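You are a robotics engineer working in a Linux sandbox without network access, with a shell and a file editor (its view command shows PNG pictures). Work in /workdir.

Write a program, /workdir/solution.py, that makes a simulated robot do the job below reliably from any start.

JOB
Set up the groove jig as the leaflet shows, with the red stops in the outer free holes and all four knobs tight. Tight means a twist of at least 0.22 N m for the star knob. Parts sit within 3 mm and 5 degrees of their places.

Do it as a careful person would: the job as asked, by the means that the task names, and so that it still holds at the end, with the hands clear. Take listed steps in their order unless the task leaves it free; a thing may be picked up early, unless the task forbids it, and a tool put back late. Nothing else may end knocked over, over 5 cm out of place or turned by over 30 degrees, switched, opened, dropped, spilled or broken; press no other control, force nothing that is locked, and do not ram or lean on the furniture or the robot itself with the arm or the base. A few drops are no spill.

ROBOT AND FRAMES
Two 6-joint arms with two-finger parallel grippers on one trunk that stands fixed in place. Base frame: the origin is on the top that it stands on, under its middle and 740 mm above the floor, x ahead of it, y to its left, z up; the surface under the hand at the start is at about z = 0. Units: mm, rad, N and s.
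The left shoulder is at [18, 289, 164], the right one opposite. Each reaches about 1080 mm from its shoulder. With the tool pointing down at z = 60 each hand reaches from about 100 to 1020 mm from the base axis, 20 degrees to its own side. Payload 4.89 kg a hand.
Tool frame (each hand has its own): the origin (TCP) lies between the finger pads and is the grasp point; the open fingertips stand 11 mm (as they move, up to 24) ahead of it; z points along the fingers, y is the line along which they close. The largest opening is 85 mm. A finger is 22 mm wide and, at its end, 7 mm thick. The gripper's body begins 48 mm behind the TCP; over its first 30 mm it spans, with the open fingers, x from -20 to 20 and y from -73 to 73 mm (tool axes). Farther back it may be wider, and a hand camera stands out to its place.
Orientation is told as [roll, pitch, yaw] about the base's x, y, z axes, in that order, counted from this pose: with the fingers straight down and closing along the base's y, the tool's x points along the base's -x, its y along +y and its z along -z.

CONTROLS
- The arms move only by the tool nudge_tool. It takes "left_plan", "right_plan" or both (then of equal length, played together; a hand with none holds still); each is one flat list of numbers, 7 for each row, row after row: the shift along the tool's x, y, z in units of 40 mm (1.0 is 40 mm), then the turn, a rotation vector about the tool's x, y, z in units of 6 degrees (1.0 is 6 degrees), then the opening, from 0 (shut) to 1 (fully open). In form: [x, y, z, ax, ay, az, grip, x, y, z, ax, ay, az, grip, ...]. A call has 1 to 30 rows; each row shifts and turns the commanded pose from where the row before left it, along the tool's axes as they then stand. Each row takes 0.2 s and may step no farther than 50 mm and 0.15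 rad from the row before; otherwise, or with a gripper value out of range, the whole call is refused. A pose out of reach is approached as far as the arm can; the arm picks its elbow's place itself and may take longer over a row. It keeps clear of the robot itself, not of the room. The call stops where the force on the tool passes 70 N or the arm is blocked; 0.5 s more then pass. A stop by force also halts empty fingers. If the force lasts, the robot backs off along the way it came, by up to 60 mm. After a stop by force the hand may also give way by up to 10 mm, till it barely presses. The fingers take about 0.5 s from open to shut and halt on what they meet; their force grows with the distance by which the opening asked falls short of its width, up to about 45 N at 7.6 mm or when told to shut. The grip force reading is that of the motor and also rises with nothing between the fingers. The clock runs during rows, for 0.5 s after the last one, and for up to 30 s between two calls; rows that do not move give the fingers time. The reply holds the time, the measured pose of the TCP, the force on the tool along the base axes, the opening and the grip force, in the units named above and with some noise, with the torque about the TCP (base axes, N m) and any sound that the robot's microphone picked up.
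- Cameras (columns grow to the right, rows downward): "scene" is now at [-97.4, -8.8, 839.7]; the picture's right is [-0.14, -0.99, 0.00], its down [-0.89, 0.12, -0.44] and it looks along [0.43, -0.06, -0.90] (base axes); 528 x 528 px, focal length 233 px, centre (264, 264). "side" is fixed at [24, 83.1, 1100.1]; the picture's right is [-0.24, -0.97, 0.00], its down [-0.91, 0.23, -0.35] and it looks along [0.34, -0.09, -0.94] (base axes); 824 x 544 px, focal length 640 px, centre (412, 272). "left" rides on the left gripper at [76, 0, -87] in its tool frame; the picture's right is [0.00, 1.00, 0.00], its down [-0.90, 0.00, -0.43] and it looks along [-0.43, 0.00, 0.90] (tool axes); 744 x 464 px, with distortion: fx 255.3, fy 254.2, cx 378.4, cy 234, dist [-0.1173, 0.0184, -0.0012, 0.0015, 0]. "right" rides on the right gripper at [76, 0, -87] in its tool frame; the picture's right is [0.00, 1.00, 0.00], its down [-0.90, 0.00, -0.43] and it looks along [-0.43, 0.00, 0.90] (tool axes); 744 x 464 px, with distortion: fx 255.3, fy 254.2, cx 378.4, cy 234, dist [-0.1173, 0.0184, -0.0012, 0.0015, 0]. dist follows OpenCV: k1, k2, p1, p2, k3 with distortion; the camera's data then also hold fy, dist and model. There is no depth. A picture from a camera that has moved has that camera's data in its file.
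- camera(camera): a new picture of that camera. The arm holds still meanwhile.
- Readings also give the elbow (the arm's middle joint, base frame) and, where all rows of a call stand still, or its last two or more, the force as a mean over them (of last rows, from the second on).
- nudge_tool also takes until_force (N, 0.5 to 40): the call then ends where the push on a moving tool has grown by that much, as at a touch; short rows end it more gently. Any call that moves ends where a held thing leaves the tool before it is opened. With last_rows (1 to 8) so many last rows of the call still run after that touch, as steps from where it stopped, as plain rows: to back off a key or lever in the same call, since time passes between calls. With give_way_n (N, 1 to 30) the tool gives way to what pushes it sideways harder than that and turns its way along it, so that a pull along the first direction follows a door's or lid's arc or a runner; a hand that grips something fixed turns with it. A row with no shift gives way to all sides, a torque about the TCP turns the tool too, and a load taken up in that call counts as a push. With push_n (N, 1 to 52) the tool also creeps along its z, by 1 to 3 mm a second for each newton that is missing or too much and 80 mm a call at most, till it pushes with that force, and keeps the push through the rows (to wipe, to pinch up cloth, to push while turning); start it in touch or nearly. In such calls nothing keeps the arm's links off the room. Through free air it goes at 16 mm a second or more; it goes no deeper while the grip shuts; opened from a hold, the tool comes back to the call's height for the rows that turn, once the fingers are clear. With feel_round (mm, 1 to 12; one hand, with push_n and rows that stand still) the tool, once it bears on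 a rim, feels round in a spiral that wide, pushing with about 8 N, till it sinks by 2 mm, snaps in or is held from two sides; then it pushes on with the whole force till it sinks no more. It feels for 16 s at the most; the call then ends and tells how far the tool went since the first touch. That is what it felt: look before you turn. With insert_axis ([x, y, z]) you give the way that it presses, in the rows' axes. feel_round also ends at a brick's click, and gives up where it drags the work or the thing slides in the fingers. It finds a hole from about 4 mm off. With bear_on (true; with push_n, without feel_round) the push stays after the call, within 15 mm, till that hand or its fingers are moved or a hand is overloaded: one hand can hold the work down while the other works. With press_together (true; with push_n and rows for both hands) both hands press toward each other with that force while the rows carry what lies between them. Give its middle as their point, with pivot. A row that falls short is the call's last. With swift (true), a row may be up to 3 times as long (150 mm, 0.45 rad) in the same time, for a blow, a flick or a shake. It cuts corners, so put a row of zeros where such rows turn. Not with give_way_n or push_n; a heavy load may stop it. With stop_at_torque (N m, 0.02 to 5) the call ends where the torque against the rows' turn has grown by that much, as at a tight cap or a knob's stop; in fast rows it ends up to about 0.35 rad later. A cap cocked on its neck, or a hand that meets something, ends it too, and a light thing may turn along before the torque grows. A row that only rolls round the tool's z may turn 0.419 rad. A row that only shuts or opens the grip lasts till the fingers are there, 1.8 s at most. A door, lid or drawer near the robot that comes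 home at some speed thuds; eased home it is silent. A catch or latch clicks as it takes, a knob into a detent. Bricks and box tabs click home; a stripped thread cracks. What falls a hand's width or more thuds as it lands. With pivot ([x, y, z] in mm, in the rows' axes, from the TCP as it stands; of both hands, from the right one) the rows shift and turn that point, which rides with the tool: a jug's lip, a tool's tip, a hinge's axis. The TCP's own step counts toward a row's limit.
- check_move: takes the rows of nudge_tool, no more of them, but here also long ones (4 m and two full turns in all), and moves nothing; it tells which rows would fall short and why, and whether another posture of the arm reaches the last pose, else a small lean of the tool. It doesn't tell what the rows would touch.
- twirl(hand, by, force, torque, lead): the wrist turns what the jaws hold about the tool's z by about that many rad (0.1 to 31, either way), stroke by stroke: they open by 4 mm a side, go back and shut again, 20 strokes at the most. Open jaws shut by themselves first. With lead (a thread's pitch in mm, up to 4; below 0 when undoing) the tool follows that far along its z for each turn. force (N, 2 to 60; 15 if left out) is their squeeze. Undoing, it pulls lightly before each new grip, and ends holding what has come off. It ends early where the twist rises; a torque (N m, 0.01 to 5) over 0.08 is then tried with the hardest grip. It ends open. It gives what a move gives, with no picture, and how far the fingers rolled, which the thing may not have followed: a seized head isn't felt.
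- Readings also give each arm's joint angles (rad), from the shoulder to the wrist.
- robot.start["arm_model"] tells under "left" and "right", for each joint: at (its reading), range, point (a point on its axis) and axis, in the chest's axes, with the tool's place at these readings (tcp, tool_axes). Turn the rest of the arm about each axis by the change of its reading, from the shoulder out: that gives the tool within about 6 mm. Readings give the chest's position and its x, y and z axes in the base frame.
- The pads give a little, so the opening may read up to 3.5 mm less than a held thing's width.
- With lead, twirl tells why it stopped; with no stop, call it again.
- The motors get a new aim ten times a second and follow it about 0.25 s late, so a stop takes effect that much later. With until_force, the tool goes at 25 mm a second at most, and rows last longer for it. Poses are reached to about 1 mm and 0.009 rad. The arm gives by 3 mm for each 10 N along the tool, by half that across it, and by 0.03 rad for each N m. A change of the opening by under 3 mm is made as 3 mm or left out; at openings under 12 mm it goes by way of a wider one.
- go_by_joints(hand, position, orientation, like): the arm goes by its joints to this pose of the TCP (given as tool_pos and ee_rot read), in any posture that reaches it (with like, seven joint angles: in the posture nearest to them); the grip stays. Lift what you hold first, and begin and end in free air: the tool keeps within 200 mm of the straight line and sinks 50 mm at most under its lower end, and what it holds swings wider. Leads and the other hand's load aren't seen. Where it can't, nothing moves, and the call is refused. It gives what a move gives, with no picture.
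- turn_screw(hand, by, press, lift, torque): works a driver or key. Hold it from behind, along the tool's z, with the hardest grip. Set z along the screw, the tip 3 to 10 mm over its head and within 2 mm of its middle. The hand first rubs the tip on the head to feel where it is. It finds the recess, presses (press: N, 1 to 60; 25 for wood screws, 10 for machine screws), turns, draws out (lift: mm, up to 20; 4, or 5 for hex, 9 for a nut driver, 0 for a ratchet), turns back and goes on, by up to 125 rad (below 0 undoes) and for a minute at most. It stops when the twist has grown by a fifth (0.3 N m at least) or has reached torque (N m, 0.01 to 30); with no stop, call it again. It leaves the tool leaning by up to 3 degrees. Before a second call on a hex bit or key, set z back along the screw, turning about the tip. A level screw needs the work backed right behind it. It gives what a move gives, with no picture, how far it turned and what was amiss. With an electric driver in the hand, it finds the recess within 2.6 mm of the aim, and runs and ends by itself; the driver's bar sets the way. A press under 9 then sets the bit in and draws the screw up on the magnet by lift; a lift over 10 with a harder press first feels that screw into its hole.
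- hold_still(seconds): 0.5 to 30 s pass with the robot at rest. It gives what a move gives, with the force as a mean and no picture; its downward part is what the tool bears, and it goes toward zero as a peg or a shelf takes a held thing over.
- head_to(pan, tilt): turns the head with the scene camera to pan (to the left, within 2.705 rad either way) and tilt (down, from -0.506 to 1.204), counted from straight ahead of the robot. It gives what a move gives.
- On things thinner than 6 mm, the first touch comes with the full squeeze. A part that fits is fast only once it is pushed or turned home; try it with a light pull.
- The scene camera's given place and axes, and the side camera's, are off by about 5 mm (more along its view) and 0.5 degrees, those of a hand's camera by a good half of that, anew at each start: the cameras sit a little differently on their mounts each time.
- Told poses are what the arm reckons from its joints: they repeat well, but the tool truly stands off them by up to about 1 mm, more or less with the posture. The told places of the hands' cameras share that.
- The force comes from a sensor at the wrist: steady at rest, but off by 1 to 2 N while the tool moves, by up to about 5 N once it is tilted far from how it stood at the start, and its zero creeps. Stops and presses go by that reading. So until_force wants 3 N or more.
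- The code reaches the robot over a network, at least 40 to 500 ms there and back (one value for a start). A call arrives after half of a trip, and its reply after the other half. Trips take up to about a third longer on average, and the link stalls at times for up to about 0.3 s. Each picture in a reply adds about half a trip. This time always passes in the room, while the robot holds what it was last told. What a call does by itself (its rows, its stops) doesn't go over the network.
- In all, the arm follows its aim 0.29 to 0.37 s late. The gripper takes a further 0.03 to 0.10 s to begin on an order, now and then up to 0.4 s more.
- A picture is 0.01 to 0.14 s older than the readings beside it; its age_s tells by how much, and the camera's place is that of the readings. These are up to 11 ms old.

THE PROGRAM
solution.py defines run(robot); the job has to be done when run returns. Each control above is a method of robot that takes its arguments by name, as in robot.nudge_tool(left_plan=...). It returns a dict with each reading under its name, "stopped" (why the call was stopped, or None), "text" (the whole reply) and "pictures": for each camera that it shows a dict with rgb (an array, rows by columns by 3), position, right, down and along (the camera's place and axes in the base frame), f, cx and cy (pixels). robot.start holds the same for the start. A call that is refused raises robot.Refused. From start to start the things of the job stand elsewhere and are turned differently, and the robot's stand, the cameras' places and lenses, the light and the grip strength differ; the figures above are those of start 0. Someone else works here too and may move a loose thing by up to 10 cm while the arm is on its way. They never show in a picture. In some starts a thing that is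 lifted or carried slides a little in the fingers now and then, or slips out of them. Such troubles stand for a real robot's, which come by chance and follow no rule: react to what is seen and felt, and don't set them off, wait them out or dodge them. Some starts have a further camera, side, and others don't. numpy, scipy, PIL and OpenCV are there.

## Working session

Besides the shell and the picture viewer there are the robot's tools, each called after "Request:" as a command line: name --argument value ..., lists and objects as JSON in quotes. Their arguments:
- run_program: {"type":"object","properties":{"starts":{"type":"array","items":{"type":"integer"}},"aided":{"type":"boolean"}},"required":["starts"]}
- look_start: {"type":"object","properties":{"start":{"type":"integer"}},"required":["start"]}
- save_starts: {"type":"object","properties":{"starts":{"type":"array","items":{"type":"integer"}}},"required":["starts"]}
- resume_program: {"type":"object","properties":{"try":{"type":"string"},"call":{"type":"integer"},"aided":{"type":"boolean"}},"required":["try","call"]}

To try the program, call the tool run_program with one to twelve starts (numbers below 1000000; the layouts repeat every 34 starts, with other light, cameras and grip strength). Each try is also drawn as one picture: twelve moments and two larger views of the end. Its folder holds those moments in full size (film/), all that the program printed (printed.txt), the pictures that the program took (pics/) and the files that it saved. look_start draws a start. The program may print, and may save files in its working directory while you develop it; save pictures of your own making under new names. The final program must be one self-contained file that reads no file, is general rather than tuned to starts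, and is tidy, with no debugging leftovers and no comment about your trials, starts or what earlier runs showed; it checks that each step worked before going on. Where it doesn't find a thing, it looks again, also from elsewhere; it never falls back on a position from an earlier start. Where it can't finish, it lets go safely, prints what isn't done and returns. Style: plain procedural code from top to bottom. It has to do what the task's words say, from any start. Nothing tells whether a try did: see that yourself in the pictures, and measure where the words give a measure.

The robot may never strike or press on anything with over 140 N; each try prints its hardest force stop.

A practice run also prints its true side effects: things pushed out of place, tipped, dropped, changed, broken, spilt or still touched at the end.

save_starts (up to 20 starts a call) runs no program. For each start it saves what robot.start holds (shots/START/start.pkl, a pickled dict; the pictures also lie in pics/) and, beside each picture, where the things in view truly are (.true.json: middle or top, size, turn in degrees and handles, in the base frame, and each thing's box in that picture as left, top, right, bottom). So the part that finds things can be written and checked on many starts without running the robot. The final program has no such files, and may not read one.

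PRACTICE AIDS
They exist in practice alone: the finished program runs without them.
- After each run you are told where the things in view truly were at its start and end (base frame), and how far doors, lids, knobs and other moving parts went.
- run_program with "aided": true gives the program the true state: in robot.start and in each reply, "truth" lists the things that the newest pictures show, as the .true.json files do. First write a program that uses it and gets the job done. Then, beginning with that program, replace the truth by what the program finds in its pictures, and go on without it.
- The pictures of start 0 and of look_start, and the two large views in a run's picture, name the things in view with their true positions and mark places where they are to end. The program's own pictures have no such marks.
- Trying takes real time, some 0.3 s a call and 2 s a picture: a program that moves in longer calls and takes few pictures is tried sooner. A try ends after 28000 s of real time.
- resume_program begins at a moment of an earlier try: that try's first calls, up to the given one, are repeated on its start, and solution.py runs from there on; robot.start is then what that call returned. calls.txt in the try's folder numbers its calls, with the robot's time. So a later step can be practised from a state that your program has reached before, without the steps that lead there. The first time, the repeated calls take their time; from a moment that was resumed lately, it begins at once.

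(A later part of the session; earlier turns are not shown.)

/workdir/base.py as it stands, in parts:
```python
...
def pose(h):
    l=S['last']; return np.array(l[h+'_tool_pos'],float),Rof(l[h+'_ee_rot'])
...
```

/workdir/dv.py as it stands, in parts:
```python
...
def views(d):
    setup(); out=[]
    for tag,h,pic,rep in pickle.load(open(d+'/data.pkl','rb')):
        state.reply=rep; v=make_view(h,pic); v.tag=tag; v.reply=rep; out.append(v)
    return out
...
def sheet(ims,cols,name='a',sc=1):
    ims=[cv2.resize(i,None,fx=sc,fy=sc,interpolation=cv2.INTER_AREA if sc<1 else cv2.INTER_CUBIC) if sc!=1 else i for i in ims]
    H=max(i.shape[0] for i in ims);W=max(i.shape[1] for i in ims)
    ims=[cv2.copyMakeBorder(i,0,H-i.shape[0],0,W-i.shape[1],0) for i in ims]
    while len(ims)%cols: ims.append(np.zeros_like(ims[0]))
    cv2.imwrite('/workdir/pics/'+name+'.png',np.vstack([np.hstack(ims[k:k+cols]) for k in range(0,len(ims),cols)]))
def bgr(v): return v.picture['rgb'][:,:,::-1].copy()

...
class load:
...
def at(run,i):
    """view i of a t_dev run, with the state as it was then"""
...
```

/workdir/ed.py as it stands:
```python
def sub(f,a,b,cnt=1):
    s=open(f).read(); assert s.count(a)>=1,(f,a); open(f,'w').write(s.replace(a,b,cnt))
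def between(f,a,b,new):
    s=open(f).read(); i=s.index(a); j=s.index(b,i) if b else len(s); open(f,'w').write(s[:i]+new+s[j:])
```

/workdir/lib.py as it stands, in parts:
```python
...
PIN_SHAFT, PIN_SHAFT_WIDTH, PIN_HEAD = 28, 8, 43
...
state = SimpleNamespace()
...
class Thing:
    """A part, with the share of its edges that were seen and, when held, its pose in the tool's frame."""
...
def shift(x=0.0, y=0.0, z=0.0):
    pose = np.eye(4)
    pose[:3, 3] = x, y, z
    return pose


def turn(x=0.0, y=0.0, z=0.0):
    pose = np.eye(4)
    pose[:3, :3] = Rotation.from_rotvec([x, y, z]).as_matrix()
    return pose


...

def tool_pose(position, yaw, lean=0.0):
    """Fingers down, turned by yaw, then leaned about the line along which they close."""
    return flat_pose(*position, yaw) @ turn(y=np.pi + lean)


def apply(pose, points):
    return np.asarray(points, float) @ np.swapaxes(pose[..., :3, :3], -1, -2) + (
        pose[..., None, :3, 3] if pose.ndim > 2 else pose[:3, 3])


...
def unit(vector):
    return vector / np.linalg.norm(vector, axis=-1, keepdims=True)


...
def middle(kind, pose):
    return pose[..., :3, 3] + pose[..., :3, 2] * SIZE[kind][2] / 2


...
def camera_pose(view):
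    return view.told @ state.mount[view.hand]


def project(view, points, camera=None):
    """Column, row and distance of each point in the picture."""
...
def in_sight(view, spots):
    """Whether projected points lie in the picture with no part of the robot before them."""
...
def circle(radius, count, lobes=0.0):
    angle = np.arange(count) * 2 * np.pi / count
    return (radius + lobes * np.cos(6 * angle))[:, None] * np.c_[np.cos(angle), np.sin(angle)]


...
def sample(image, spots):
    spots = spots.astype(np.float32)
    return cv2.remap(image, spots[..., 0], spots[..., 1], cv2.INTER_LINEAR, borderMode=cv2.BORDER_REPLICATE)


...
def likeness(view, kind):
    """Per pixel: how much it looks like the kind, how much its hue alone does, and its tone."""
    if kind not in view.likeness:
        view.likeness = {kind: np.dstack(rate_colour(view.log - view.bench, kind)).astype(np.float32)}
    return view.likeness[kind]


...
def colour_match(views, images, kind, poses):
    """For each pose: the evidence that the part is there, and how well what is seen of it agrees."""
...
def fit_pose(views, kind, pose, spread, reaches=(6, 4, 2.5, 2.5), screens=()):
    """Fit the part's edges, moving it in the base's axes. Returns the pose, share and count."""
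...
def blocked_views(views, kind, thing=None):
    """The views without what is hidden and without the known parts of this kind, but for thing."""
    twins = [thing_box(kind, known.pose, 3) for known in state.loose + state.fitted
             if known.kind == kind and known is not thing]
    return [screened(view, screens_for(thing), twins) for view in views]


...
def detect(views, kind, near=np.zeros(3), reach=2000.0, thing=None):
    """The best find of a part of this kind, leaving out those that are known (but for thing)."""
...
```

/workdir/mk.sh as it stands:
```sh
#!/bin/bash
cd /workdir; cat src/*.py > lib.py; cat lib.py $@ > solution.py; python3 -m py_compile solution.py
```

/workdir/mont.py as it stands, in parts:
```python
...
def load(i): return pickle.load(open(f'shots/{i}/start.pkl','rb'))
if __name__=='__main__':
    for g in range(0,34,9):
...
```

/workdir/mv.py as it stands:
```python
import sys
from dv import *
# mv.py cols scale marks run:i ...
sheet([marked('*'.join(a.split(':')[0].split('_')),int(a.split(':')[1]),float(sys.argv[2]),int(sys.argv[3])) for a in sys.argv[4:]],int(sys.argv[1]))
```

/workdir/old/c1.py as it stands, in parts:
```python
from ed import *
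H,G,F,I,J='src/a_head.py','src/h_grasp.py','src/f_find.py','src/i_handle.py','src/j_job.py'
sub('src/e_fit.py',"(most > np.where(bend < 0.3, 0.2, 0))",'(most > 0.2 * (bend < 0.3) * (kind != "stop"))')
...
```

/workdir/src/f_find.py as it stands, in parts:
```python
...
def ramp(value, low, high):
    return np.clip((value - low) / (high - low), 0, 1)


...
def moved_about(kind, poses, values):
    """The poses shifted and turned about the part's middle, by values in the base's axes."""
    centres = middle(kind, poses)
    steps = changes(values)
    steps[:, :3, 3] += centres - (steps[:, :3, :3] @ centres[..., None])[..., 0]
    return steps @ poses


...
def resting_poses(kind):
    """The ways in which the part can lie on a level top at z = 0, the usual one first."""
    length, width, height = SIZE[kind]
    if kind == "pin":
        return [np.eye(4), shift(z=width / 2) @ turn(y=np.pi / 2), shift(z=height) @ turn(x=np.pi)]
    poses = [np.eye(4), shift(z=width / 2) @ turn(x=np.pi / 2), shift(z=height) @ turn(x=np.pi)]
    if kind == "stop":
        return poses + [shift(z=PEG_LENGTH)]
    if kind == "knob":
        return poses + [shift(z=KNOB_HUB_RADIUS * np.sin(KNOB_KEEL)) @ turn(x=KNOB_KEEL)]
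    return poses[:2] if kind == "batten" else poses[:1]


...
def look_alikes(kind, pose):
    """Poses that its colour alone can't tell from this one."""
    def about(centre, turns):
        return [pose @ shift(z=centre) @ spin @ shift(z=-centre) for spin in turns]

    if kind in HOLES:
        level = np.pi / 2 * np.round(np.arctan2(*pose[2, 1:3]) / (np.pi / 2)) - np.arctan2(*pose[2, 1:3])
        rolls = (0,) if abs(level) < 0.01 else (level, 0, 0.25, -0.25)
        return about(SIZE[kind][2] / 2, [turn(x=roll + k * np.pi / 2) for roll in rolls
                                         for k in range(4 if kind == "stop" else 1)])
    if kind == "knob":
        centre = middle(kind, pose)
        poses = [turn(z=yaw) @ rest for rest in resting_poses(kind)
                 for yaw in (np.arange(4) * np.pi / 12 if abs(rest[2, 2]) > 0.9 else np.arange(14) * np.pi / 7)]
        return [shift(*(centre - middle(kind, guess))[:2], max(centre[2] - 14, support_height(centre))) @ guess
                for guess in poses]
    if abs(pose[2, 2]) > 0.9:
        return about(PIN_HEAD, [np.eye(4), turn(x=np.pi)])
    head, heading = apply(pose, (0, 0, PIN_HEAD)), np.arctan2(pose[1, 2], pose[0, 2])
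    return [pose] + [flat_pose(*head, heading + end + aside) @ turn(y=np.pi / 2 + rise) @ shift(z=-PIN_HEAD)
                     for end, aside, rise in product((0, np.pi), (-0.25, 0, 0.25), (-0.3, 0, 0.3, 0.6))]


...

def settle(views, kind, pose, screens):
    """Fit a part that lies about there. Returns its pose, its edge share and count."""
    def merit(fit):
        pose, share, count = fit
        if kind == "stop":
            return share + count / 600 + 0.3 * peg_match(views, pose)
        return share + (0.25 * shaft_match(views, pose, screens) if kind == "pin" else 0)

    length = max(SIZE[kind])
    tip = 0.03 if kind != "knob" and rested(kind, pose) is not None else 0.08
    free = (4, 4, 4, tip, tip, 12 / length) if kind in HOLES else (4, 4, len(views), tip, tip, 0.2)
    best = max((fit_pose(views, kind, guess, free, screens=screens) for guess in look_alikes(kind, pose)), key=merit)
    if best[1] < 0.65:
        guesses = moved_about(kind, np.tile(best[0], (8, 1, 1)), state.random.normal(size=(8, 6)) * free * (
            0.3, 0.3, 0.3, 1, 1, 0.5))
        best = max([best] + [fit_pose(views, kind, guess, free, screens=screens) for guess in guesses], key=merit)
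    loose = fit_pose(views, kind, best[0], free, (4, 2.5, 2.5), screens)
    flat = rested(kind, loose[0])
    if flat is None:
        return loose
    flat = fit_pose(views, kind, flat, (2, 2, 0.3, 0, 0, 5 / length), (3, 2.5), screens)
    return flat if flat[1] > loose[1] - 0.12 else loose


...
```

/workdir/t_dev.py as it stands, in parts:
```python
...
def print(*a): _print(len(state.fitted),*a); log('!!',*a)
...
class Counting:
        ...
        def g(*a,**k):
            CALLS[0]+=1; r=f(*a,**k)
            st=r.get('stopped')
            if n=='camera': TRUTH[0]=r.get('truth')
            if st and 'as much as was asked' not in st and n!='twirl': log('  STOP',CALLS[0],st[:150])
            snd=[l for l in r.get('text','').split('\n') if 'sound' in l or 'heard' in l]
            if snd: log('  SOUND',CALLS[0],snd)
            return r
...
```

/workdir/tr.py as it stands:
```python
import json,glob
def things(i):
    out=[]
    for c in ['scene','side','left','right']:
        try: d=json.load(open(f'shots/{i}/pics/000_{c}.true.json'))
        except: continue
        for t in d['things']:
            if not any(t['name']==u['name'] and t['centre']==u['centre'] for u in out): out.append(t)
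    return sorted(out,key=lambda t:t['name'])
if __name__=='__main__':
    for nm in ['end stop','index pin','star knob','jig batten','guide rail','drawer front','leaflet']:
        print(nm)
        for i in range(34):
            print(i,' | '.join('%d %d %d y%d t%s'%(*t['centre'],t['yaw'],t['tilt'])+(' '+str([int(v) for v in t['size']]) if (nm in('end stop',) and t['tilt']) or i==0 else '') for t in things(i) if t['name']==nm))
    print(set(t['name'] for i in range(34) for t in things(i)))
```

```bash
cd /workdir && cat > k2.py <<'E'
import sys,glob
from dv import *
CASES=[('030*387',(417,-204,52),129,419),('030*398',(509,-104,21),133,354),('030*398',(333,-81,62),109,160),('025*368',(228,127,20),96,204),('025*343',(284,-76,63),92,143),('030*387',(553,-521,16),126,210),('030*385',(371,3,48),99,104),('030*400',(339,-99,62),95,100)]
if __name__=='__main__':
  ims=[];out=[]
  for run,c,a,b in CASES:
    d=glob.glob('runs/'+run)[0]; D=load(d); c=np.array(c,float); ds=[]
    for i in range(a,min(b+1,len(D))):
        p=D[i][2]; e=np.array(p['position']); r=c-e
        if r@np.array(p['along'])/np.linalg.norm(r)>.75: ds.append((np.linalg.norm(r),i))
    ds.sort(); n=0; got=[]
    for dist,i in ds:
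        v=at(run,i); s=project(v,c[None])
        if in_sight(v,s)[0]:
            got.append((i,int(dist)))
            if n<2 and (n==0 or abs(i-first)>0):
                h=int(9000/dist); im=cv2.getRectSubPix(bgr(v),(2*h,2*h),(float(s[0,0]),float(s[0,1]))); im=cv2.resize(im,(300,300),interpolation=cv2.INTER_CUBIC); im=(255*(im/255.)**.6).astype(np.uint8)
                cv2.putText(im,'%s %d d%d'%(run[-3:],i,dist),(5,20),0,.6,(0,255,255),2); ims.append(im); n+=1; first=i
            if len(got)>24: break
    print(run,c,sorted(got))
  sheet(ims,4)
E
python3 k2.py && echo ok
```

```text
030*387 [ 417. -204.   52.] [(159, 156), (160, 141), (199, 174), (200, 140), (217, 197), (218, 157), (227, 165), (228, 141), (233, 166), (234, 141), (243, 180), (244, 151), (285, 168), (286, 142), (307, 166), (308, 141), (316, 174), (363, 166), (364, 140), (385, 167), (386, 141), (391, 166), (392, 140), (401, 169), (402, 144)]
030*398 [ 509. -104.   21.] [(145, 196), (146, 172), (156, 184), (190, 180), (201, 202), (205, 199), (206, 170), (225, 198), (226, 170), (237, 198), (238, 168), (265, 196), (266, 172), (267, 203), (268, 180), (271, 197), (272, 172), (280, 164), (282, 202), (317, 199), (318, 173), (323, 193), (324, 168), (333, 196), (334, 168)]
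030*398 [333. -81.  62.] [(109, 247), (110, 218), (111, 158), (112, 132), (113, 188), (119, 246), (121, 151), (122, 146), (123, 246), (124, 224), (129, 245), (133, 217), (134, 184), (135, 246), (136, 224), (137, 159), (138, 133), (145, 194), (148, 180), (149, 245), (150, 222), (151, 158), (152, 131), (159, 171), (160, 163)]
025*368 [228. 127.  20.] [(100, 217), (101, 196), (102, 234), (103, 226), (113, 198), (114, 188), (117, 195), (118, 173), (125, 198), (126, 174), (151, 223), (152, 186), (159, 195), (160, 173), (163, 198), (164, 174), (166, 265), (167, 196), (168, 173), (171, 197), (172, 171), (175, 200), (176, 176), (203, 197), (204, 175)]
025*343 [284. -76.  63.] [(95, 172), (98, 153), (99, 127), (101, 174), (104, 154), (105, 127), (107, 177), (109, 178), (112, 153), (113, 126), (115, 174), (118, 154), (119, 127), (121, 174), (123, 178), (126, 153), (127, 126), (129, 174), (131, 178), (133, 177), (135, 178), (138, 154), (139, 127), (141, 174), (143, 177)]
030*387 [ 553. -521.   16.] [(137, 289), (138, 268), (139, 200), (140, 176), (145, 365), (155, 228), (165, 287)]
030*385 [371.   3.  48.] [(99, 279), (100, 246), (101, 171), (102, 146), (103, 201), (104, 178)]
030*400 [339. -99.  62.] [(95, 270), (96, 231), (97, 155), (98, 128), (99, 192), (100, 161)]
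ok
```

View /workdir/pics/a.png

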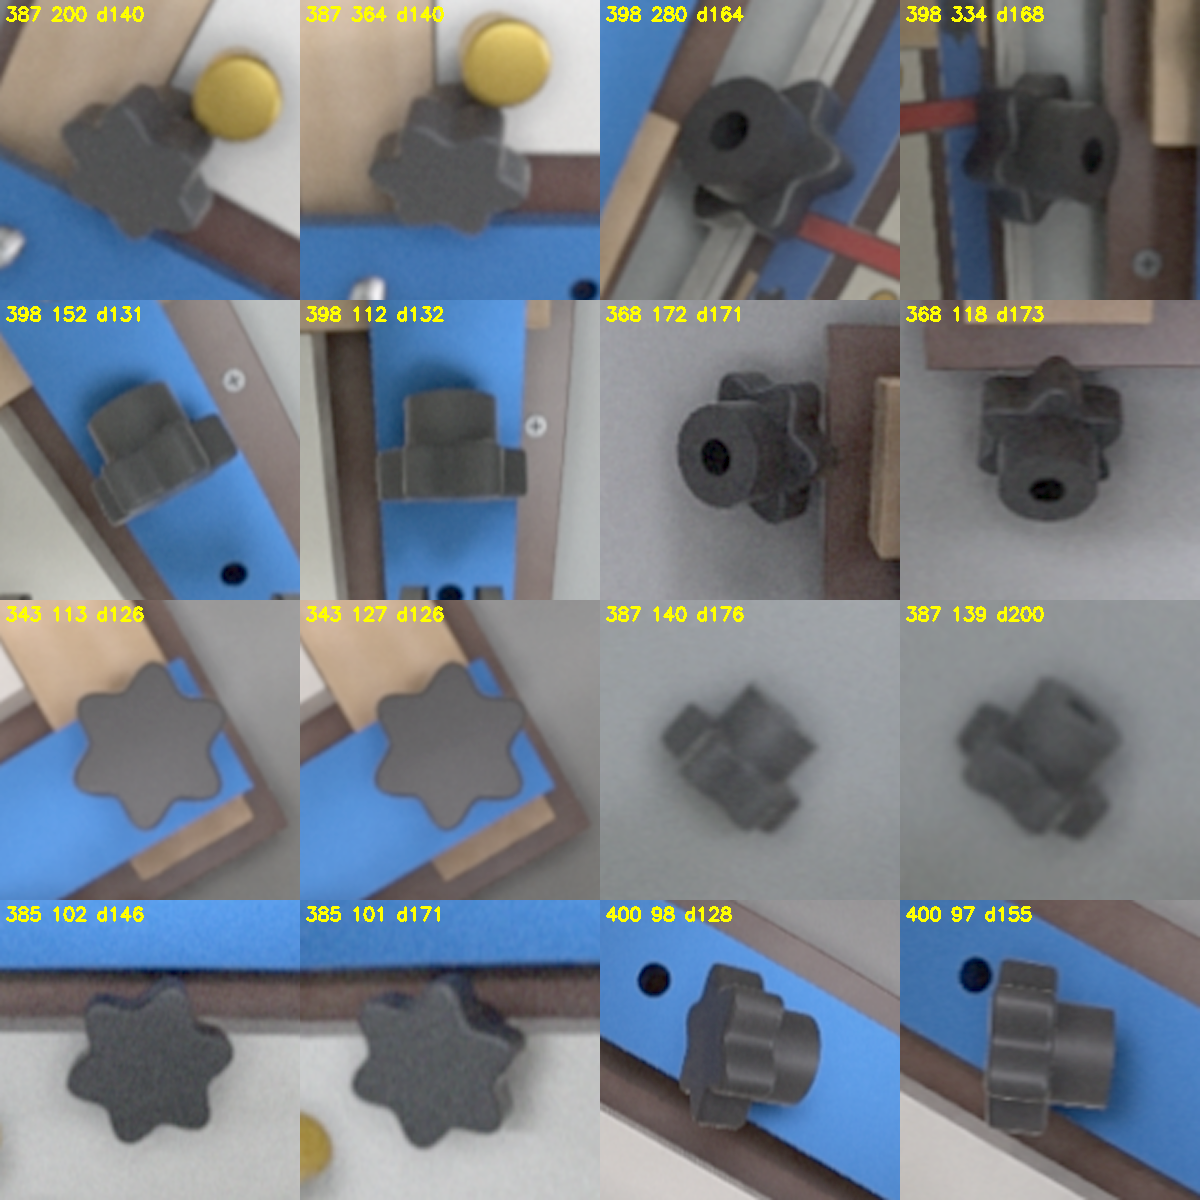

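```bash
cd /workdir && cat > k3.py <<'E'
import sys,glob,time
from dv import *
CASES=[('030*387',(417,-204,52),[130,132,142,144,160,200,218,228,244]),('030*398',(509,-104,21),[146,200,202,206,226,238,266,268,272,334]),('030*398',(333,-81,62),[110,112,122,124,134,138,152,160]),('025*368',(228,127,20),[101,103,114,118,126,152,160]),('030*387',(553,-521,16),[138,140]),('030*385',(371,3,48),[100,102,104]),('030*400',(339,-99,62),[96,98,100]),('030*399',(460,-175,15),[103,105,107]),('030*388',(425,7,48),[77,79,81])]
if __name__=='__main__':
  ims=[]
  for run,c,L in CASES:
    out=[];t0=time.time()
    for i in L:
        V=[at(run,i-1),at(run,i)]; state.loose=[t for t in state.loose if not(t.kind=='knob' and np.linalg.norm(middle('knob',t.pose)-c)<25)]
        t=detect(V,'knob',np.array(c,float),60)
        if t: 
            out.append('%d:%.2f e%.1f t%.0f/%.0f'%(i,t.share,np.linalg.norm(middle('knob',t.pose)-c),np.degrees(np.arccos(np.clip(t.pose[2,2],-1,1))),np.degrees(np.arctan2(t.pose[1,2],t.pose[0,2]))))
        else: out.append('%d:-'%i)
    print(run,c,'%.1fs'%((time.time()-t0)/len(L)),' | '.join(out),flush=True)
E
python3 k3.py
```

```text
030*387 (417, -204, 52) 3.1s 130:- | 132:- | 142:0.57 e3.2 t64/-30 | 144:- | 160:- | 200:- | 218:- | 228:- | 244:-
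030*398 (509, -104, 21) 3.5s 146:- | 200:0.58 e34.8 t71/-7 | 202:- | 206:- | 226:- | 238:- | 266:- | 268:- | 272:- | 334:-
030*398 (333, -81, 62) 2.6s 110:0.61 e0.5 t66/91 | 112:0.76 e1.5 t63/95 | 122:0.93 e1.7 t66/90 | 124:0.65 e0.4 t66/92 | 134:- | 138:0.68 e0.6 t66/93 | 152:0.64 e0.6 t66/92 | 160:0.87 e0.7 t66/92
025*368 (228, 127, 20) 3.8s 101:0.69 e6.1 t66/-24 | 103:0.57 e6.9 t168/-55 | 114:0.57 e8.7 t56/158 | 118:- | 126:- | 152:0.65 e4.9 t90/19 | 160:-
030*387 (553, -521, 16) 3.0s 138:0.78 e0.3 t90/-42 | 140:0.77 e0.1 t90/-42
030*385 (371, 3, 48) 2.7s 100:0.84 e1.0 t0/143 | 102:0.85 e1.1 t0/-11 | 104:-
030*400 (339, -99, 62) 2.7s 96:0.77 e1.1 t66/-69 | 98:0.71 e0.8 t66/-68 | 100:0.80 e0.6 t66/-67
030*399 (460, -175, 15) 1.5s 103:0.83 e0.5 t66/-66 | 105:0.80 e0.2 t66/-66 | 107:0.78 e0.4 t66/-66
030*388 (425, 7, 48) 2.8s 77:0.72 e1.0 t2/42 | 79:0.79 e1.3 t2/32 | 81:0.56 e13.5 t172/-65
```

```bash
cd /workdir && cat > k4.py <<'E'
from dv import *
ims=[]
for run,c,i in [('030*387',(417,-204,52),132),('030*387',(417,-204,52),200),('030*398',(509,-104,21),202),('030*398',(509,-104,21),268),('030*398',(333,-81,62),134),('025*368',(228,127,20),118),('030*385',(371,3,48),104),('030*388',(425,7,48),81),('030*387',(553,-521,16),140)]:
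    v=at(run,i); s=project(v,np.array([c],float))[0]; h=int(10000/s[2])
    L=likeness(v,'knob')
    for im in ((255*(bgr(v)/255.)**.6).astype(np.uint8),cv2.cvtColor((L[...,0]*255).astype(np.uint8),cv2.COLOR_GRAY2BGR),cv2.cvtColor(np.clip(L[...,2]*80+80,0,255).astype(np.uint8),cv2.COLOR_GRAY2BGR)):
        ims.append(cv2.resize(cv2.getRectSubPix(im,(2*h,2*h),(float(s[0]),float(s[1]))),(170,170),interpolation=cv2.INTER_CUBIC))
    print(run,i,sample(v.log-v.bench,s[None,None])[0,0].round(2))
sheet(ims,9)
E
python3 k4.py && echo ok
```

```text
030*387 132 [-1.42 -1.44 -1.41]
030*387 200 [-1.29 -1.29 -1.31]
030*398 202 [-1.23 -1.26 -1.21]
030*398 268 [-1.3  -1.33 -1.28]
030*398 134 [-1.08 -1.09 -1.08]
025*368 118 [-1.43 -1.51 -1.53]
030*385 104 [-1.   -1.02 -1.02]
030*388 81 [-1.   -1.   -0.98]
030*387 140 [-0.74 -0.75 -0.72]
ok
```

View /workdir/pics/a.png

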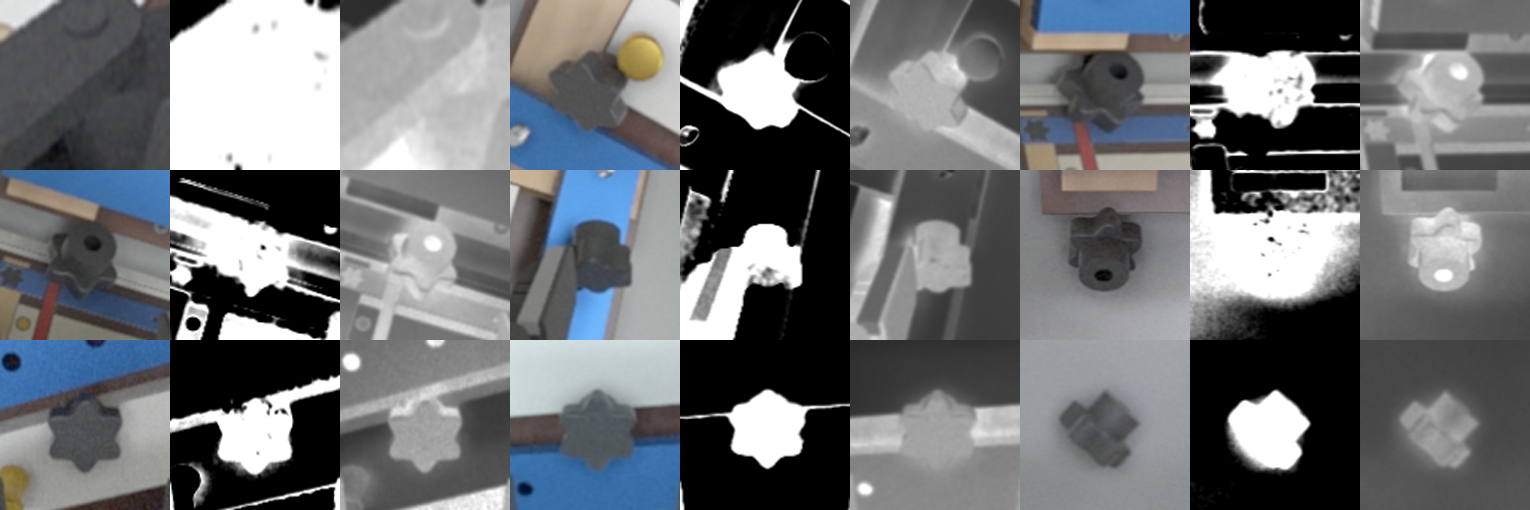

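```bash
cd /workdir && cat > k5.py <<'E'
from dv import *
print(np.__version__)
for run,i,c in (('025*343',113,(284,-76,63)),('025*343',127,(284,-76,63)),('030*385',102,(371,3,48))):
    V=[at(run,i-1),at(run,i)]; v=V[1]
    p,sh,n=max((fit_pose(V,'knob',shift(c[0],c[1],c[2]-12)@turn(z=k*np.pi/12),(2,2,.5,0,0,.2)) for k in range(4)),key=lambda f:f[1])
    th=np.arange(0,360,5); r=np.arange(10,22,.1)
    P=np.stack([np.cos(np.radians(th))[:,None]*r,np.sin(np.radians(th))[:,None]*r,0*th[:,None]*r+24],-1)
    S=sample(v.smooth,project(v,apply(p,P))); g=np.linalg.norm(S[:,6:]-S[:,:-6],axis=2); R=r[3:-3][g.argmax(1)]
    print(round(sh,2),p[:3,3].round(1),np.median(R.reshape(6,12),0).round(1))
print((15+2.5*np.cos(6*np.radians(np.arange(0,60,5)))).round(1))
E
python3 k5.py
```

```text
2.3.5
0.74 [283.8 -75.6  51.1] [17.6 17.3 16.7 16.2 17.1 14.8 13.1 15.1 15.2 17.  16.7 17.3]
0.75 [283.6 -75.7  51.1] [17.7 17.4 16.5 16.3 17.4 14.9 12.8 13.3 15.2 16.7 16.7 17.3]
0.85 [372.    2.8  36. ] [17.3 17.2 16.2 14.7 14.  13.2 13.5 13.6 14.8 15.6 16.3 17.2]
[17.5 17.2 16.2 15.  13.8 12.8 12.5 12.8 13.7 15.  16.2 17.2]
```

```bash
cd /workdir && cp -r src old/src_030 && cat > /tmp/p.py <<'E'
from ed import *
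f='src/f_find.py'
between(f,'''    if kind == "knob":
        centre = middle(kind, pose)
        poses = [turn''','''    if abs(pose[2, 2]) > 0.9:
        return about(PIN_HEAD''','')
sub(f,'''def settle(views''','''def outline_match(views, poses):
    """For each pose of a knob: how well the pictures show it just inside its outline, and something else outside."""
    corners = np.concatenate([mesh[1:-1].reshape(-1, 3) for mesh in state.shapes["knob"].meshes])
    ways, agreed, total = circle(1, 40), 0.0, 0.1
    for view in views:
        centres = project(view, middle("knob", poses))[:, None]
        offsets = (project(view, apply(poses, corners)) - centres)[..., :2].astype(np.float32)
        scale = view.picture["f"] / centres[..., 2:]
        along, aside = offsets @ ways.T.astype(np.float32), offsets @ (ways[:, ::-1] * (1, -1)).T.astype(np.float32)
        radii = (along - (0.8 / scale).astype(np.float32) * aside ** 2).max(1)
        spots = np.concatenate([centres + (radii[..., None] + step * scale) * np.c_[ways, np.zeros(40)]
                                for step in (-1.8, 1.8)], 1)
        inner, outer = np.split(sample(likeness(view, "knob"), spots), 2, 1)
        differs = np.maximum(1 - outer[..., 1], ramp(inner[..., 2] - outer[..., 2], 0.03, 0.4))
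        seen = np.logical_and(*np.split(in_sight(view, spots), 2, 1))
        agreed, total = agreed + (seen * inner[..., 0] * differs).mean(1), total + seen.mean(1)
    return agreed / total


def knob_guesses(views, pose, count=1500):
    """Poses of a knob near this one, tilted any way, whose outlines suit the pictures best."""
    values = np.c_[state.random.normal(size=(count, 3)) * (1.5, 1.5, 0), Rotation.random(count, state.random).as_rotvec()]
    sight = unit(middle("knob", pose) - camera_pose(views[-1])[:3, 3])
    values[:, :3] += state.random.normal(0, 5, (count, 1)) * sight
    poses = moved_about("knob", np.tile(pose, (count, 1, 1)), values)
    poses = poses[np.argsort(-outline_match(views, poses))[:60]]
    for scale in np.geomspace(1, 0.2, 8):
        values = state.random.normal(size=(len(poses), 10, 6)) * (1.5, 1.5, 1.5, 0.2, 0.2, 0.2) * scale
        values[..., :3] += state.random.normal(0, 4 * scale, (len(poses), 10, 1)) * sight
        values[:, 0] = 0
        trials = moved_about("knob", np.repeat(poses, 10, 0), values.reshape(-1, 6))
        scores = outline_match(views, trials).reshape(-1, 10)
        poses = trials[np.arange(len(poses)) * 10 + scores.argmax(1)][np.argsort(-scores.max(1))[:len(poses) - 6]]
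    return poses


def settle(views''')
sub(f,'''        return share + (0.25 * shaft_match''','''        if kind == "knob":
            return share + outline_match(views, pose[None])[0]
        return share + (0.25 * shaft_match''')
sub(f,'''    best = max((fit_pose(views, kind, guess, free, screens=screens) for guess in look_alikes(kind, pose)), key=merit)''','''    guesses = knob_guesses(views, pose) if kind == "knob" else look_alikes(kind, pose)
    best = max((fit_pose(views, kind, guess, free, screens=screens) for guess in guesses), key=merit)''')
E
python3 /tmp/p.py && ./mk.sh t_dev.py && python3 k3.py
```

```text
030*387 (417, -204, 52) 3.0s 130:0.72 e0.9 t29/-20 | 132:- | 142:0.62 e1.0 t30/-9 | 144:0.71 e6.1 t29/-23 | 160:0.68 e0.9 t29/-23 | 200:- | 218:0.73 e1.3 t30/-15 | 228:0.68 e1.3 t31/-23 | 244:0.64 e1.0 t28/-13
030*398 (509, -104, 21) 3.1s 146:0.61 e0.8 t129/4 | 200:0.62 e6.2 t151/28 | 202:0.72 e1.2 t129/2 | 206:0.66 e0.2 t127/-2 | 226:0.67 e1.3 t129/-3 | 238:- | 266:- | 268:0.65 e2.5 t132/-1 | 272:0.55 e2.7 t130/-1 | 334:0.61 e1.3 t144/5
030*398 (333, -81, 62) 2.5s 110:0.60 e0.6 t66/91 | 112:0.77 e0.7 t63/93 | 122:0.91 e1.6 t66/90 | 124:0.64 e0.4 t66/92 | 134:- | 138:0.68 e0.6 t66/93 | 152:0.65 e0.6 t66/92 | 160:0.84 e0.8 t66/91
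025*368 (228, 127, 20) 1.1s 101:0.91 e1.3 t144/-3 | 103:0.93 e1.1 t146/-1 | 114:0.86 e1.6 t143/-5 | 118:0.86 e0.7 t146/0 | 126:0.88 e0.4 t147/-2 | 152:0.86 e1.5 t147/-0 | 160:0.87 e0.7 t144/1
030*387 (553, -521, 16) 1.9s 138:0.79 e0.3 t90/-42 | 140:0.75 e0.2 t90/-42
030*385 (371, 3, 48) 2.4s 100:0.88 e3.5 t9/145 | 102:0.71 e2.2 t8/-157 | 104:0.79 e1.0 t0/-74
030*400 (339, -99, 62) 2.4s 96:0.75 e1.1 t66/-69 | 98:0.74 e0.8 t66/-68 | 100:0.79 e0.6 t66/-67
030*399 (460, -175, 15) 1.2s 103:0.80 e0.6 t66/-69 | 105:0.80 e0.2 t66/-66 | 107:0.78 e0.4 t66/-66
030*388 (425, 7, 48) 1.5s 77:0.80 e1.9 t3/-31 | 79:0.80 e1.4 t1/94 | 81:0.83 e1.8 t4/-61
```

```bash
cd /workdir && cat > k6.py <<'E'
import sys,glob,time
from dv import *
from k3 import CASES
_s=lib.settle; REC=[]
def settle2(views,kind,pose,screens):
    r=_s(views,kind,pose,screens)
    ag=colour_match(blocked_views(views,kind),[likeness(v,kind) for v in views],kind,r[0][None])[1][0]
    REC.append((middle(kind,r[0]),r[1],r[2],outline_match(views,r[0][None])[0],ag)); return r
lib.settle=settle2
if sys.argv[1]=='t':
  for run,c,L in CASES[:3]:
    for i in L:
        V=[at(run,i-1),at(run,i)]; state.loose=[t for t in state.loose if not(t.kind=='knob' and np.linalg.norm(middle('knob',t.pose)-c)<25)]
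        REC.clear(); t=detect(V,'knob'); print(run[-3:],i,bool(t),' | '.join('e%.0f s%.2f n%d o%.2f a%.2f'%(np.linalg.norm(r[0]-c),*r[1:]) for r in REC[:3]),flush=True)
else:
  for run,L in (('030*398',range(286,354,4)),('030*387',range(146,210,4)),('025*368',range(105,200,8)),('030*394',range(119,177,6))):
    D=load(glob.glob('runs/'+run)[0]); K=np.array([t['centre'] for i in L for t in D[i][3]['truth'] if 'knob' in t['name']])
    for i in L:
        V=[at(run,i-1),at(run,i)]; state.loose+=[Thing('knob',shift(*(c-(0,0,12)))) for c in np.unique(K,axis=0)]
        REC.clear(); t=detect(V,'knob')
        if REC: print(run[-3:],i,bool(t),' | '.join('%s s%.2f n%d o%.2f a%.2f'%(r[0].round(),*r[1:]) for r in sorted(REC,key=lambda r:-r[1])[:1]),flush=True)
E
python3 k6.py t > /tmp/a.txt & python3 k6.py f > /tmp/b.txt; wait; cat /tmp/a.txt /tmp/b.txt
```

```text
387 130 True e2 s0.69 n67 o0.71 a1.01 | e1 s0.70 n66 o0.72 a1.01 | e0 s0.71 n71 o0.73 a1.01
387 132 False e384 s0.32 n24 o0.06 a0.77 | e390 s0.32 n25 o0.03 a0.69 | e406 s0.21 n9 o0.05 a0.00
387 142 True e1 s0.64 n39 o0.50 a0.96 | e151 s0.19 n20 o0.37 a0.73 | e5 s0.41 n30 o0.51 a0.92
387 144 True e1 s0.74 n48 o0.56 a0.79 | e2 s0.45 n28 o0.57 a0.76 | e3 s0.68 n46 o0.56 a0.80
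387 160 True e2 s0.60 n47 o0.83 a0.88 | e2 s0.61 n43 o0.83 a0.94 | e4 s0.49 n43 o0.76 a0.95
387 200 True e2 s0.66 n40 o0.69 a0.87 | e5 s0.32 n18 o0.66 a0.74 | e6 s0.38 n23 o0.61 a0.00
387 218 True e2 s0.73 n73 o0.63 a0.87 | e1 s0.72 n71 o0.61 a0.87 | e1 s0.67 n67 o0.62 a0.89
387 228 True e2 s0.54 n47 o0.68 a0.97 | e2 s0.54 n45 o0.70 a0.98 | e2 s0.66 n59 o0.67 a0.97
387 244 True e1 s0.60 n58 o0.67 a0.96 | e2 s0.59 n60 o0.67 a0.97 | e1 s0.62 n61 o0.68 a0.95
398 146 True e4 s0.59 n69 o0.62 a0.94 | e9 s0.41 n47 o0.56 a0.90 | e3 s0.45 n49 o0.62 a0.87
398 200 True e99 s0.84 n81 o0.79 a0.94
398 202 True e1 s0.71 n79 o0.73 a0.95 | e0 s0.70 n80 o0.74 a0.95 | e1 s0.64 n69 o0.74 a0.92
398 206 True e0 s0.65 n73 o0.75 a0.98 | e0 s0.66 n76 o0.74 a0.98 | e1 s0.64 n72 o0.72 a1.00
398 226 True e1 s0.67 n77 o0.68 a0.98 | e9 s0.46 n46 o0.61 a0.98 | e1 s0.66 n76 o0.67 a0.97
398 238 False e25 s0.42 n34 o0.33 a0.82 | e26 s0.48 n42 o0.32 a0.69 | e26 s0.45 n52 o0.29 a0.78
398 266 True e5 s0.50 n61 o0.66 a0.96 | e5 s0.54 n60 o0.69 a0.96 | e1 s0.60 n70 o0.68 a0.87
398 268 True e7 s0.50 n52 o0.67 a0.95 | e2 s0.67 n73 o0.74 a0.96 | e10 s0.36 n38 o0.67 a0.94
398 272 False e8 s0.50 n45 o0.57 a0.98 | e2 s0.49 n55 o0.67 a0.96 | e2 s0.37 n40 o0.67 a0.92
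398 334 True e1 s0.65 n76 o0.58 a0.94 | e7 s0.34 n40 o0.59 a0.89 | e8 s0.48 n52 o0.60 a0.93
398 110 True e1 s0.61 n70 o0.46 a0.97 | e4 s0.44 n40 o0.57 a0.95 | e1 s0.61 n71 o0.45 a0.96
398 112 True e1 s0.65 n44 o0.78 a0.98 | e1 s0.77 n54 o0.68 a0.98 | e1 s0.64 n43 o0.78 a0.98
398 122 True e2 s0.94 n71 o0.91 a1.04
398 124 True e0 s0.64 n61 o0.45 a0.96 | e5 s0.62 n44 o0.59 a0.95 | e0 s0.53 n50 o0.43 a0.94
398 134 False e1 s0.43 n43 o0.50 a1.02 | e1 s0.47 n48 o0.50 a1.00 | e1 s0.51 n53 o0.37 a0.92
398 138 True e1 s0.67 n46 o0.77 a0.96 | e1 s0.68 n47 o0.77 a0.96 | e1 s0.68 n46 o0.77 a0.96
398 152 True e1 s0.64 n56 o0.78 a0.97 | e1 s0.62 n55 o0.78 a0.97 | e1 s0.59 n52 o0.78 a0.97
398 160 True e1 s0.84 n67 o0.93 a0.99
398 286 True [506. -42.  31.] s0.59 n42 o0.22 a0.66
398 290 False [ 335. -144.    4.] s1.00 n9 o0.38 a0.00
398 294 False [105. 332.  15.] s0.28 n8 o0.06 a0.63
398 298 False [ 140. -454.    0.] s0.21 n17 o0.07 a0.00
398 302 False [-10.  47.  17.] s0.59 n10 o0.23 a0.00
398 310 False [539. 236.  15.] s0.52 n30 o0.16 a0.61
398 314 False [-39. 211.   9.] s0.33 n16 o0.17 a0.82
398 318 False [ 502. -152.    2.] s0.34 n20 o0.33 a0.66
398 322 False [501. 193.  10.] s0.54 n37 o0.21 a0.00
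398 326 False [ 97. 359.  21.] s0.79 n3 o0.18 a0.00
398 330 False [ 487. -143.    6.] s0.67 n23 o0.37 a0.00
398 334 False [ 504. -131.   36.] s0.39 n35 o0.35 a0.57
398 338 False [ 41. 489.  30.] s0.71 n14 o0.55 a0.00
398 342 True [ 489. -150.   36.] s0.56 n40 o0.25 a0.74
398 346 False [ 149. -442.   13.] s0.45 n29 o0.05 a0.82
398 350 False [122. 344.  20.] s0.45 n32 o0.06 a0.86
387 146 False [ 543. -305.   30.] s0.46 n23 o0.19 a0.76
387 150 True [489.  67.   3.] s0.85 n10 o0.31 a0.00
387 154 False [ 125. -488.   33.] s0.39 n28 o0.12 a0.85
387 162 False [  76. -341.   17.] s0.38 n20 o0.23 a0.28
387 166 False [ 564. -291.   27.] s0.37 n23 o0.30 a0.87
387 174 False [  56. -336.   11.] s0.26 n21 o0.12 a0.78
387 178 False [ 129. -338.   18.] s0.30 n21 o0.06 a0.74
387 182 False [  48. -346.   44.] s0.64 n16 o0.41 a0.00
387 186 False [ 59. 492.  31.] s0.69 n14 o0.45 a0.00
387 190 False [ 18. 355.  13.] s0.39 n17 o0.35 a0.64
387 198 False [415. 116.   7.] s0.27 n19 o0.26 a0.55
387 202 False [  8. 373.  33.] s0.70 n7 o0.59 a0.00
387 206 False [125. 376.   7.] s0.76 n32 o0.29 a0.00
368 105 False [ 135. -303.   32.] s0.16 n12 o0.10 a0.60
368 113 False [ 486. -249.   15.] s0.50 n16 o0.20 a0.58
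368 121 False [462.  90.  11.] s0.41 n37 o0.19 a0.56
368 129 False [85. -6. 23.] s0.39 n13 o0.09 a0.67
368 137 False [ 107. -470.   28.] s0.75 n6 o0.49 a0.00
368 145 False [ 27. 344.  32.] s0.52 n17 o0.41 a0.00
368 153 False [359. 167.  16.] s0.35 n15 o0.25 a0.88
368 161 False [263. 166.  33.] s0.29 n27 o0.16 a0.73
368 169 False [427. -91.  60.] s0.49 n17 o0.34 a0.45
368 177 False [288. 168.  32.] s0.35 n19 o0.27 a0.94
368 185 True [ 552. -250.   17.] s0.59 n21 o0.25 a0.80
368 193 False [ 578. -399.   10.] s0.50 n15 o0.40 a0.85
394 119 False [ 360. -118.   27.] s0.32 n28 o0.12 a0.74
394 125 False [ 87. 326.  19.] s0.36 n25 o0.03 a0.79
394 131 False [ 134. -435.   22.] s0.45 n13 o0.43 a0.00
394 137 False [ 623. -302.    9.] s0.66 n27 o0.22 a0.00
394 149 False [ 128. -553.   11.] s0.46 n14 o0.16 a0.00
394 155 False [ 113. -328.   15.] s0.41 n35 o0.04 a0.68
394 161 False [ 18. 357.  12.] s0.59 n13 o0.31 a0.00
394 167 False [ 46. 489.  28.] s0.49 n10 o0.27 a0.00
394 173 True [  86. -340.   16.] s0.57 n37 o0.63 a0.69
```

```bash
cd /workdir && cat ev_pick.py mkset.py ev_survey.py; python3 mv.py 2 1 0 030_394:173 030_394:172 && echo ok
```

```text
import sys,time
from dv import *
def case(c):
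    name,pair,B,t=c; V=[]
    for tag,h,pic,rep,st in pair:
        setup(); thaw(pickle.loads(st)); state.reply=rep; state.bench_colours={h:list(x) for h,x in B.items()}; V.append(make_view(h,pic))
    return V
def bbox_mid(kind,p):
    return middle(kind,p)-4.5*p[:3,2]*(kind=='stop')
if __name__=='__main__':
    kind=sys.argv[1]; S=pickle.load(open('sets/%s.pkl'%kind,'rb')); bad=0; ims=[]; t0=time.time(); n=0
    for c in S:
        t=c[3]; odd=t.get('tilt',0)>2 or len(sys.argv)>2
        if not odd: continue
        V=case(c); n+=1
        th=min((x for x in state.loose if x.kind==kind),key=lambda x:np.linalg.norm(middle(kind,x.pose)-t['centre']))
        relocate(th,V); tl=np.degrees(np.arccos(np.clip(th.pose[2,2],-1,1))); e=bbox_mid(kind,th.pose)-t['centre']; dt=abs(tl-t.get('tilt',0))
        if kind in('batten','front','rail'): dt=min(dt,abs(180-tl-t.get('tilt',0)))
        if th not in state.loose or dt>9 or np.linalg.norm(e)>4.5:
            bad+=1; print(c[0],t['centre'],t.get('tilt'),'->',e.round(),round(tl),round(th.share,2),th in state.loose,flush=True)
            half=90 if kind in HOLES else 45; sc=1 if kind in HOLES else 2
            ims.append(np.vstack([crop(V[0],kind,th.pose,sc,half,0),crop(V[1],kind,th.pose,sc,half,0),crop(V[1],kind,th.pose,sc,half,1)]))
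    print(kind,'bad',bad,'of',n,'%.0fs'%(time.time()-t0))
    if ims: sheet(ims[:16],8,'e_'+kind)
# gathers the view pairs taken before picks, with the truth, into sets/<kind>.pkl
import sys,dv
from dv import *
os.makedirs('sets',exist_ok=True); S={k:[] for k in NEEDED}; NAME={v:k for k,v in KN.items()}
for d in sorted(glob.glob('/workdir/runs/0*/d_000.pkl')):
    d=os.path.dirname(d); r=os.path.basename(d)
    try: D=load(d)
    except Exception: print('bad',r); continue
    dv._D[d]=D; L=open(d+'/log.txt').read().split('\n'); seen=[]
    for a,b in zip(L,L[1:]):
        ids=[int(x) for x in re.findall(r'\[view (\d+)\]',a)][-2:]
        if not b.startswith('pick') or len(ids)<2: continue
        kind=b.split()[1]; T=[t for i in ids for t in D[i][3]['truth'] or [] if t['name']==NAME[kind]]
        tool=np.array(D[ids[1]][3][D[ids[1]][1]+'_tool_pos'])-(0,0,55)
        T=[t for t in T if np.linalg.norm(t['centre']-tool)<100]
        if not T: continue
        t=min(T,key=lambda t:np.linalg.norm(t['centre']-tool)); key=(kind,tuple(t['centre']))
        if seen.count(key)>=2: continue
        seen.append(key); at(r,ids[0])
        S[kind].append((r[:3]+'_'+r[-3:]+':%d'%ids[0],[D[i] for i in ids],dv._B[d],t))
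    dv._D.clear()
for k in S: pickle.dump(S[k],open('sets/%s.pkl'%k,'wb')); print(k,len(S[k]))
import sys,time,dv
from dv import *
# detection on the survey views of t_dev runs, against the truth
for d in sorted(glob.glob('/workdir/runs/%s_*/d_000.pkl'%sys.argv[1])):
    d=os.path.dirname(d); r=os.path.basename(d); D=dv._D[d]=load(d)
    n=sum(x[0]=='' for x in D); st=[pickle.loads(x[4]) for x in D[:n+1]]
    ids=[0]+[i for i in range(1,n) if not np.allclose(st[i]['mount'][D[i][1]],np.eye(4))]
    V=[]
    for i in ids: V.append(at(r,i))
    thaw(st[n]); state.loose=[]; t0=time.time(); refresh(V); out=[]
    T=truth(num(d))
    for k,c,_ in T:
        e=min([(np.linalg.norm((middle(k,t.pose)-c)[:2]),middle(k,t.pose)[2]-c[2]-4*(k=='stop'),t.share) for t in state.loose if t.kind==k]+[(999,0,0)])
        if e[0]>3 or abs(e[1])>4.5: out.append('%s(%d,%d):%.0f,%.0f,%.2f'%(k,c[0],c[1],*e))
    print(r,len(state.loose),len(T),'%.0fs'%(time.time()-t0),out,flush=True); dv._D.clear()
ok
```

View /workdir/pics/a.png

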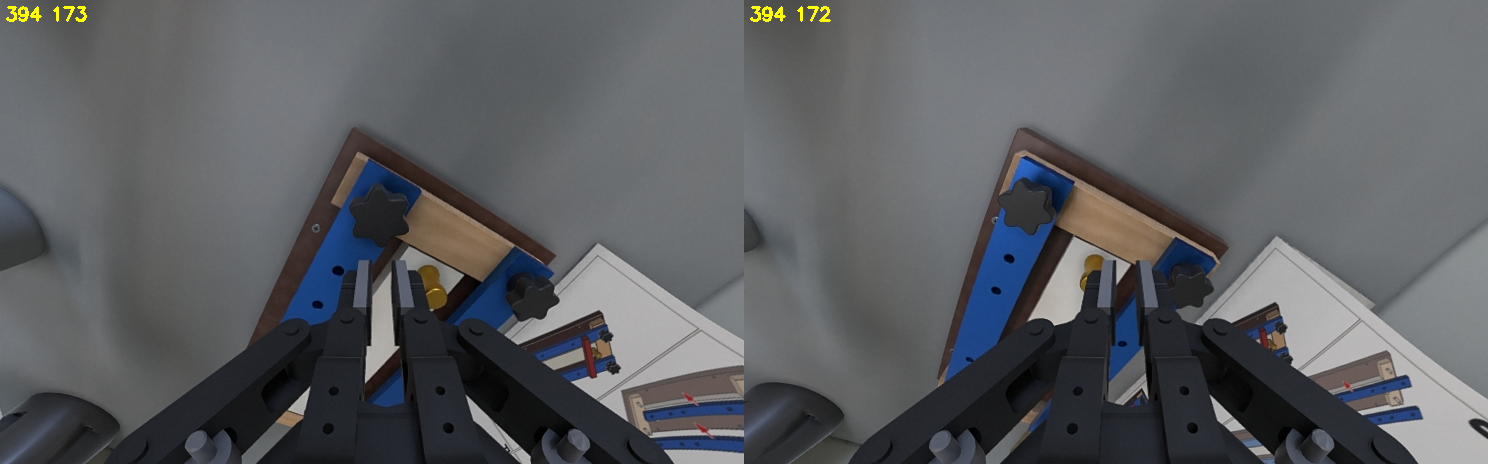

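```bash
cd /workdir && python3 mkset.py
```

```text
batten 94
front 51
pin 125
rail 102
knob 298
stop 126
```

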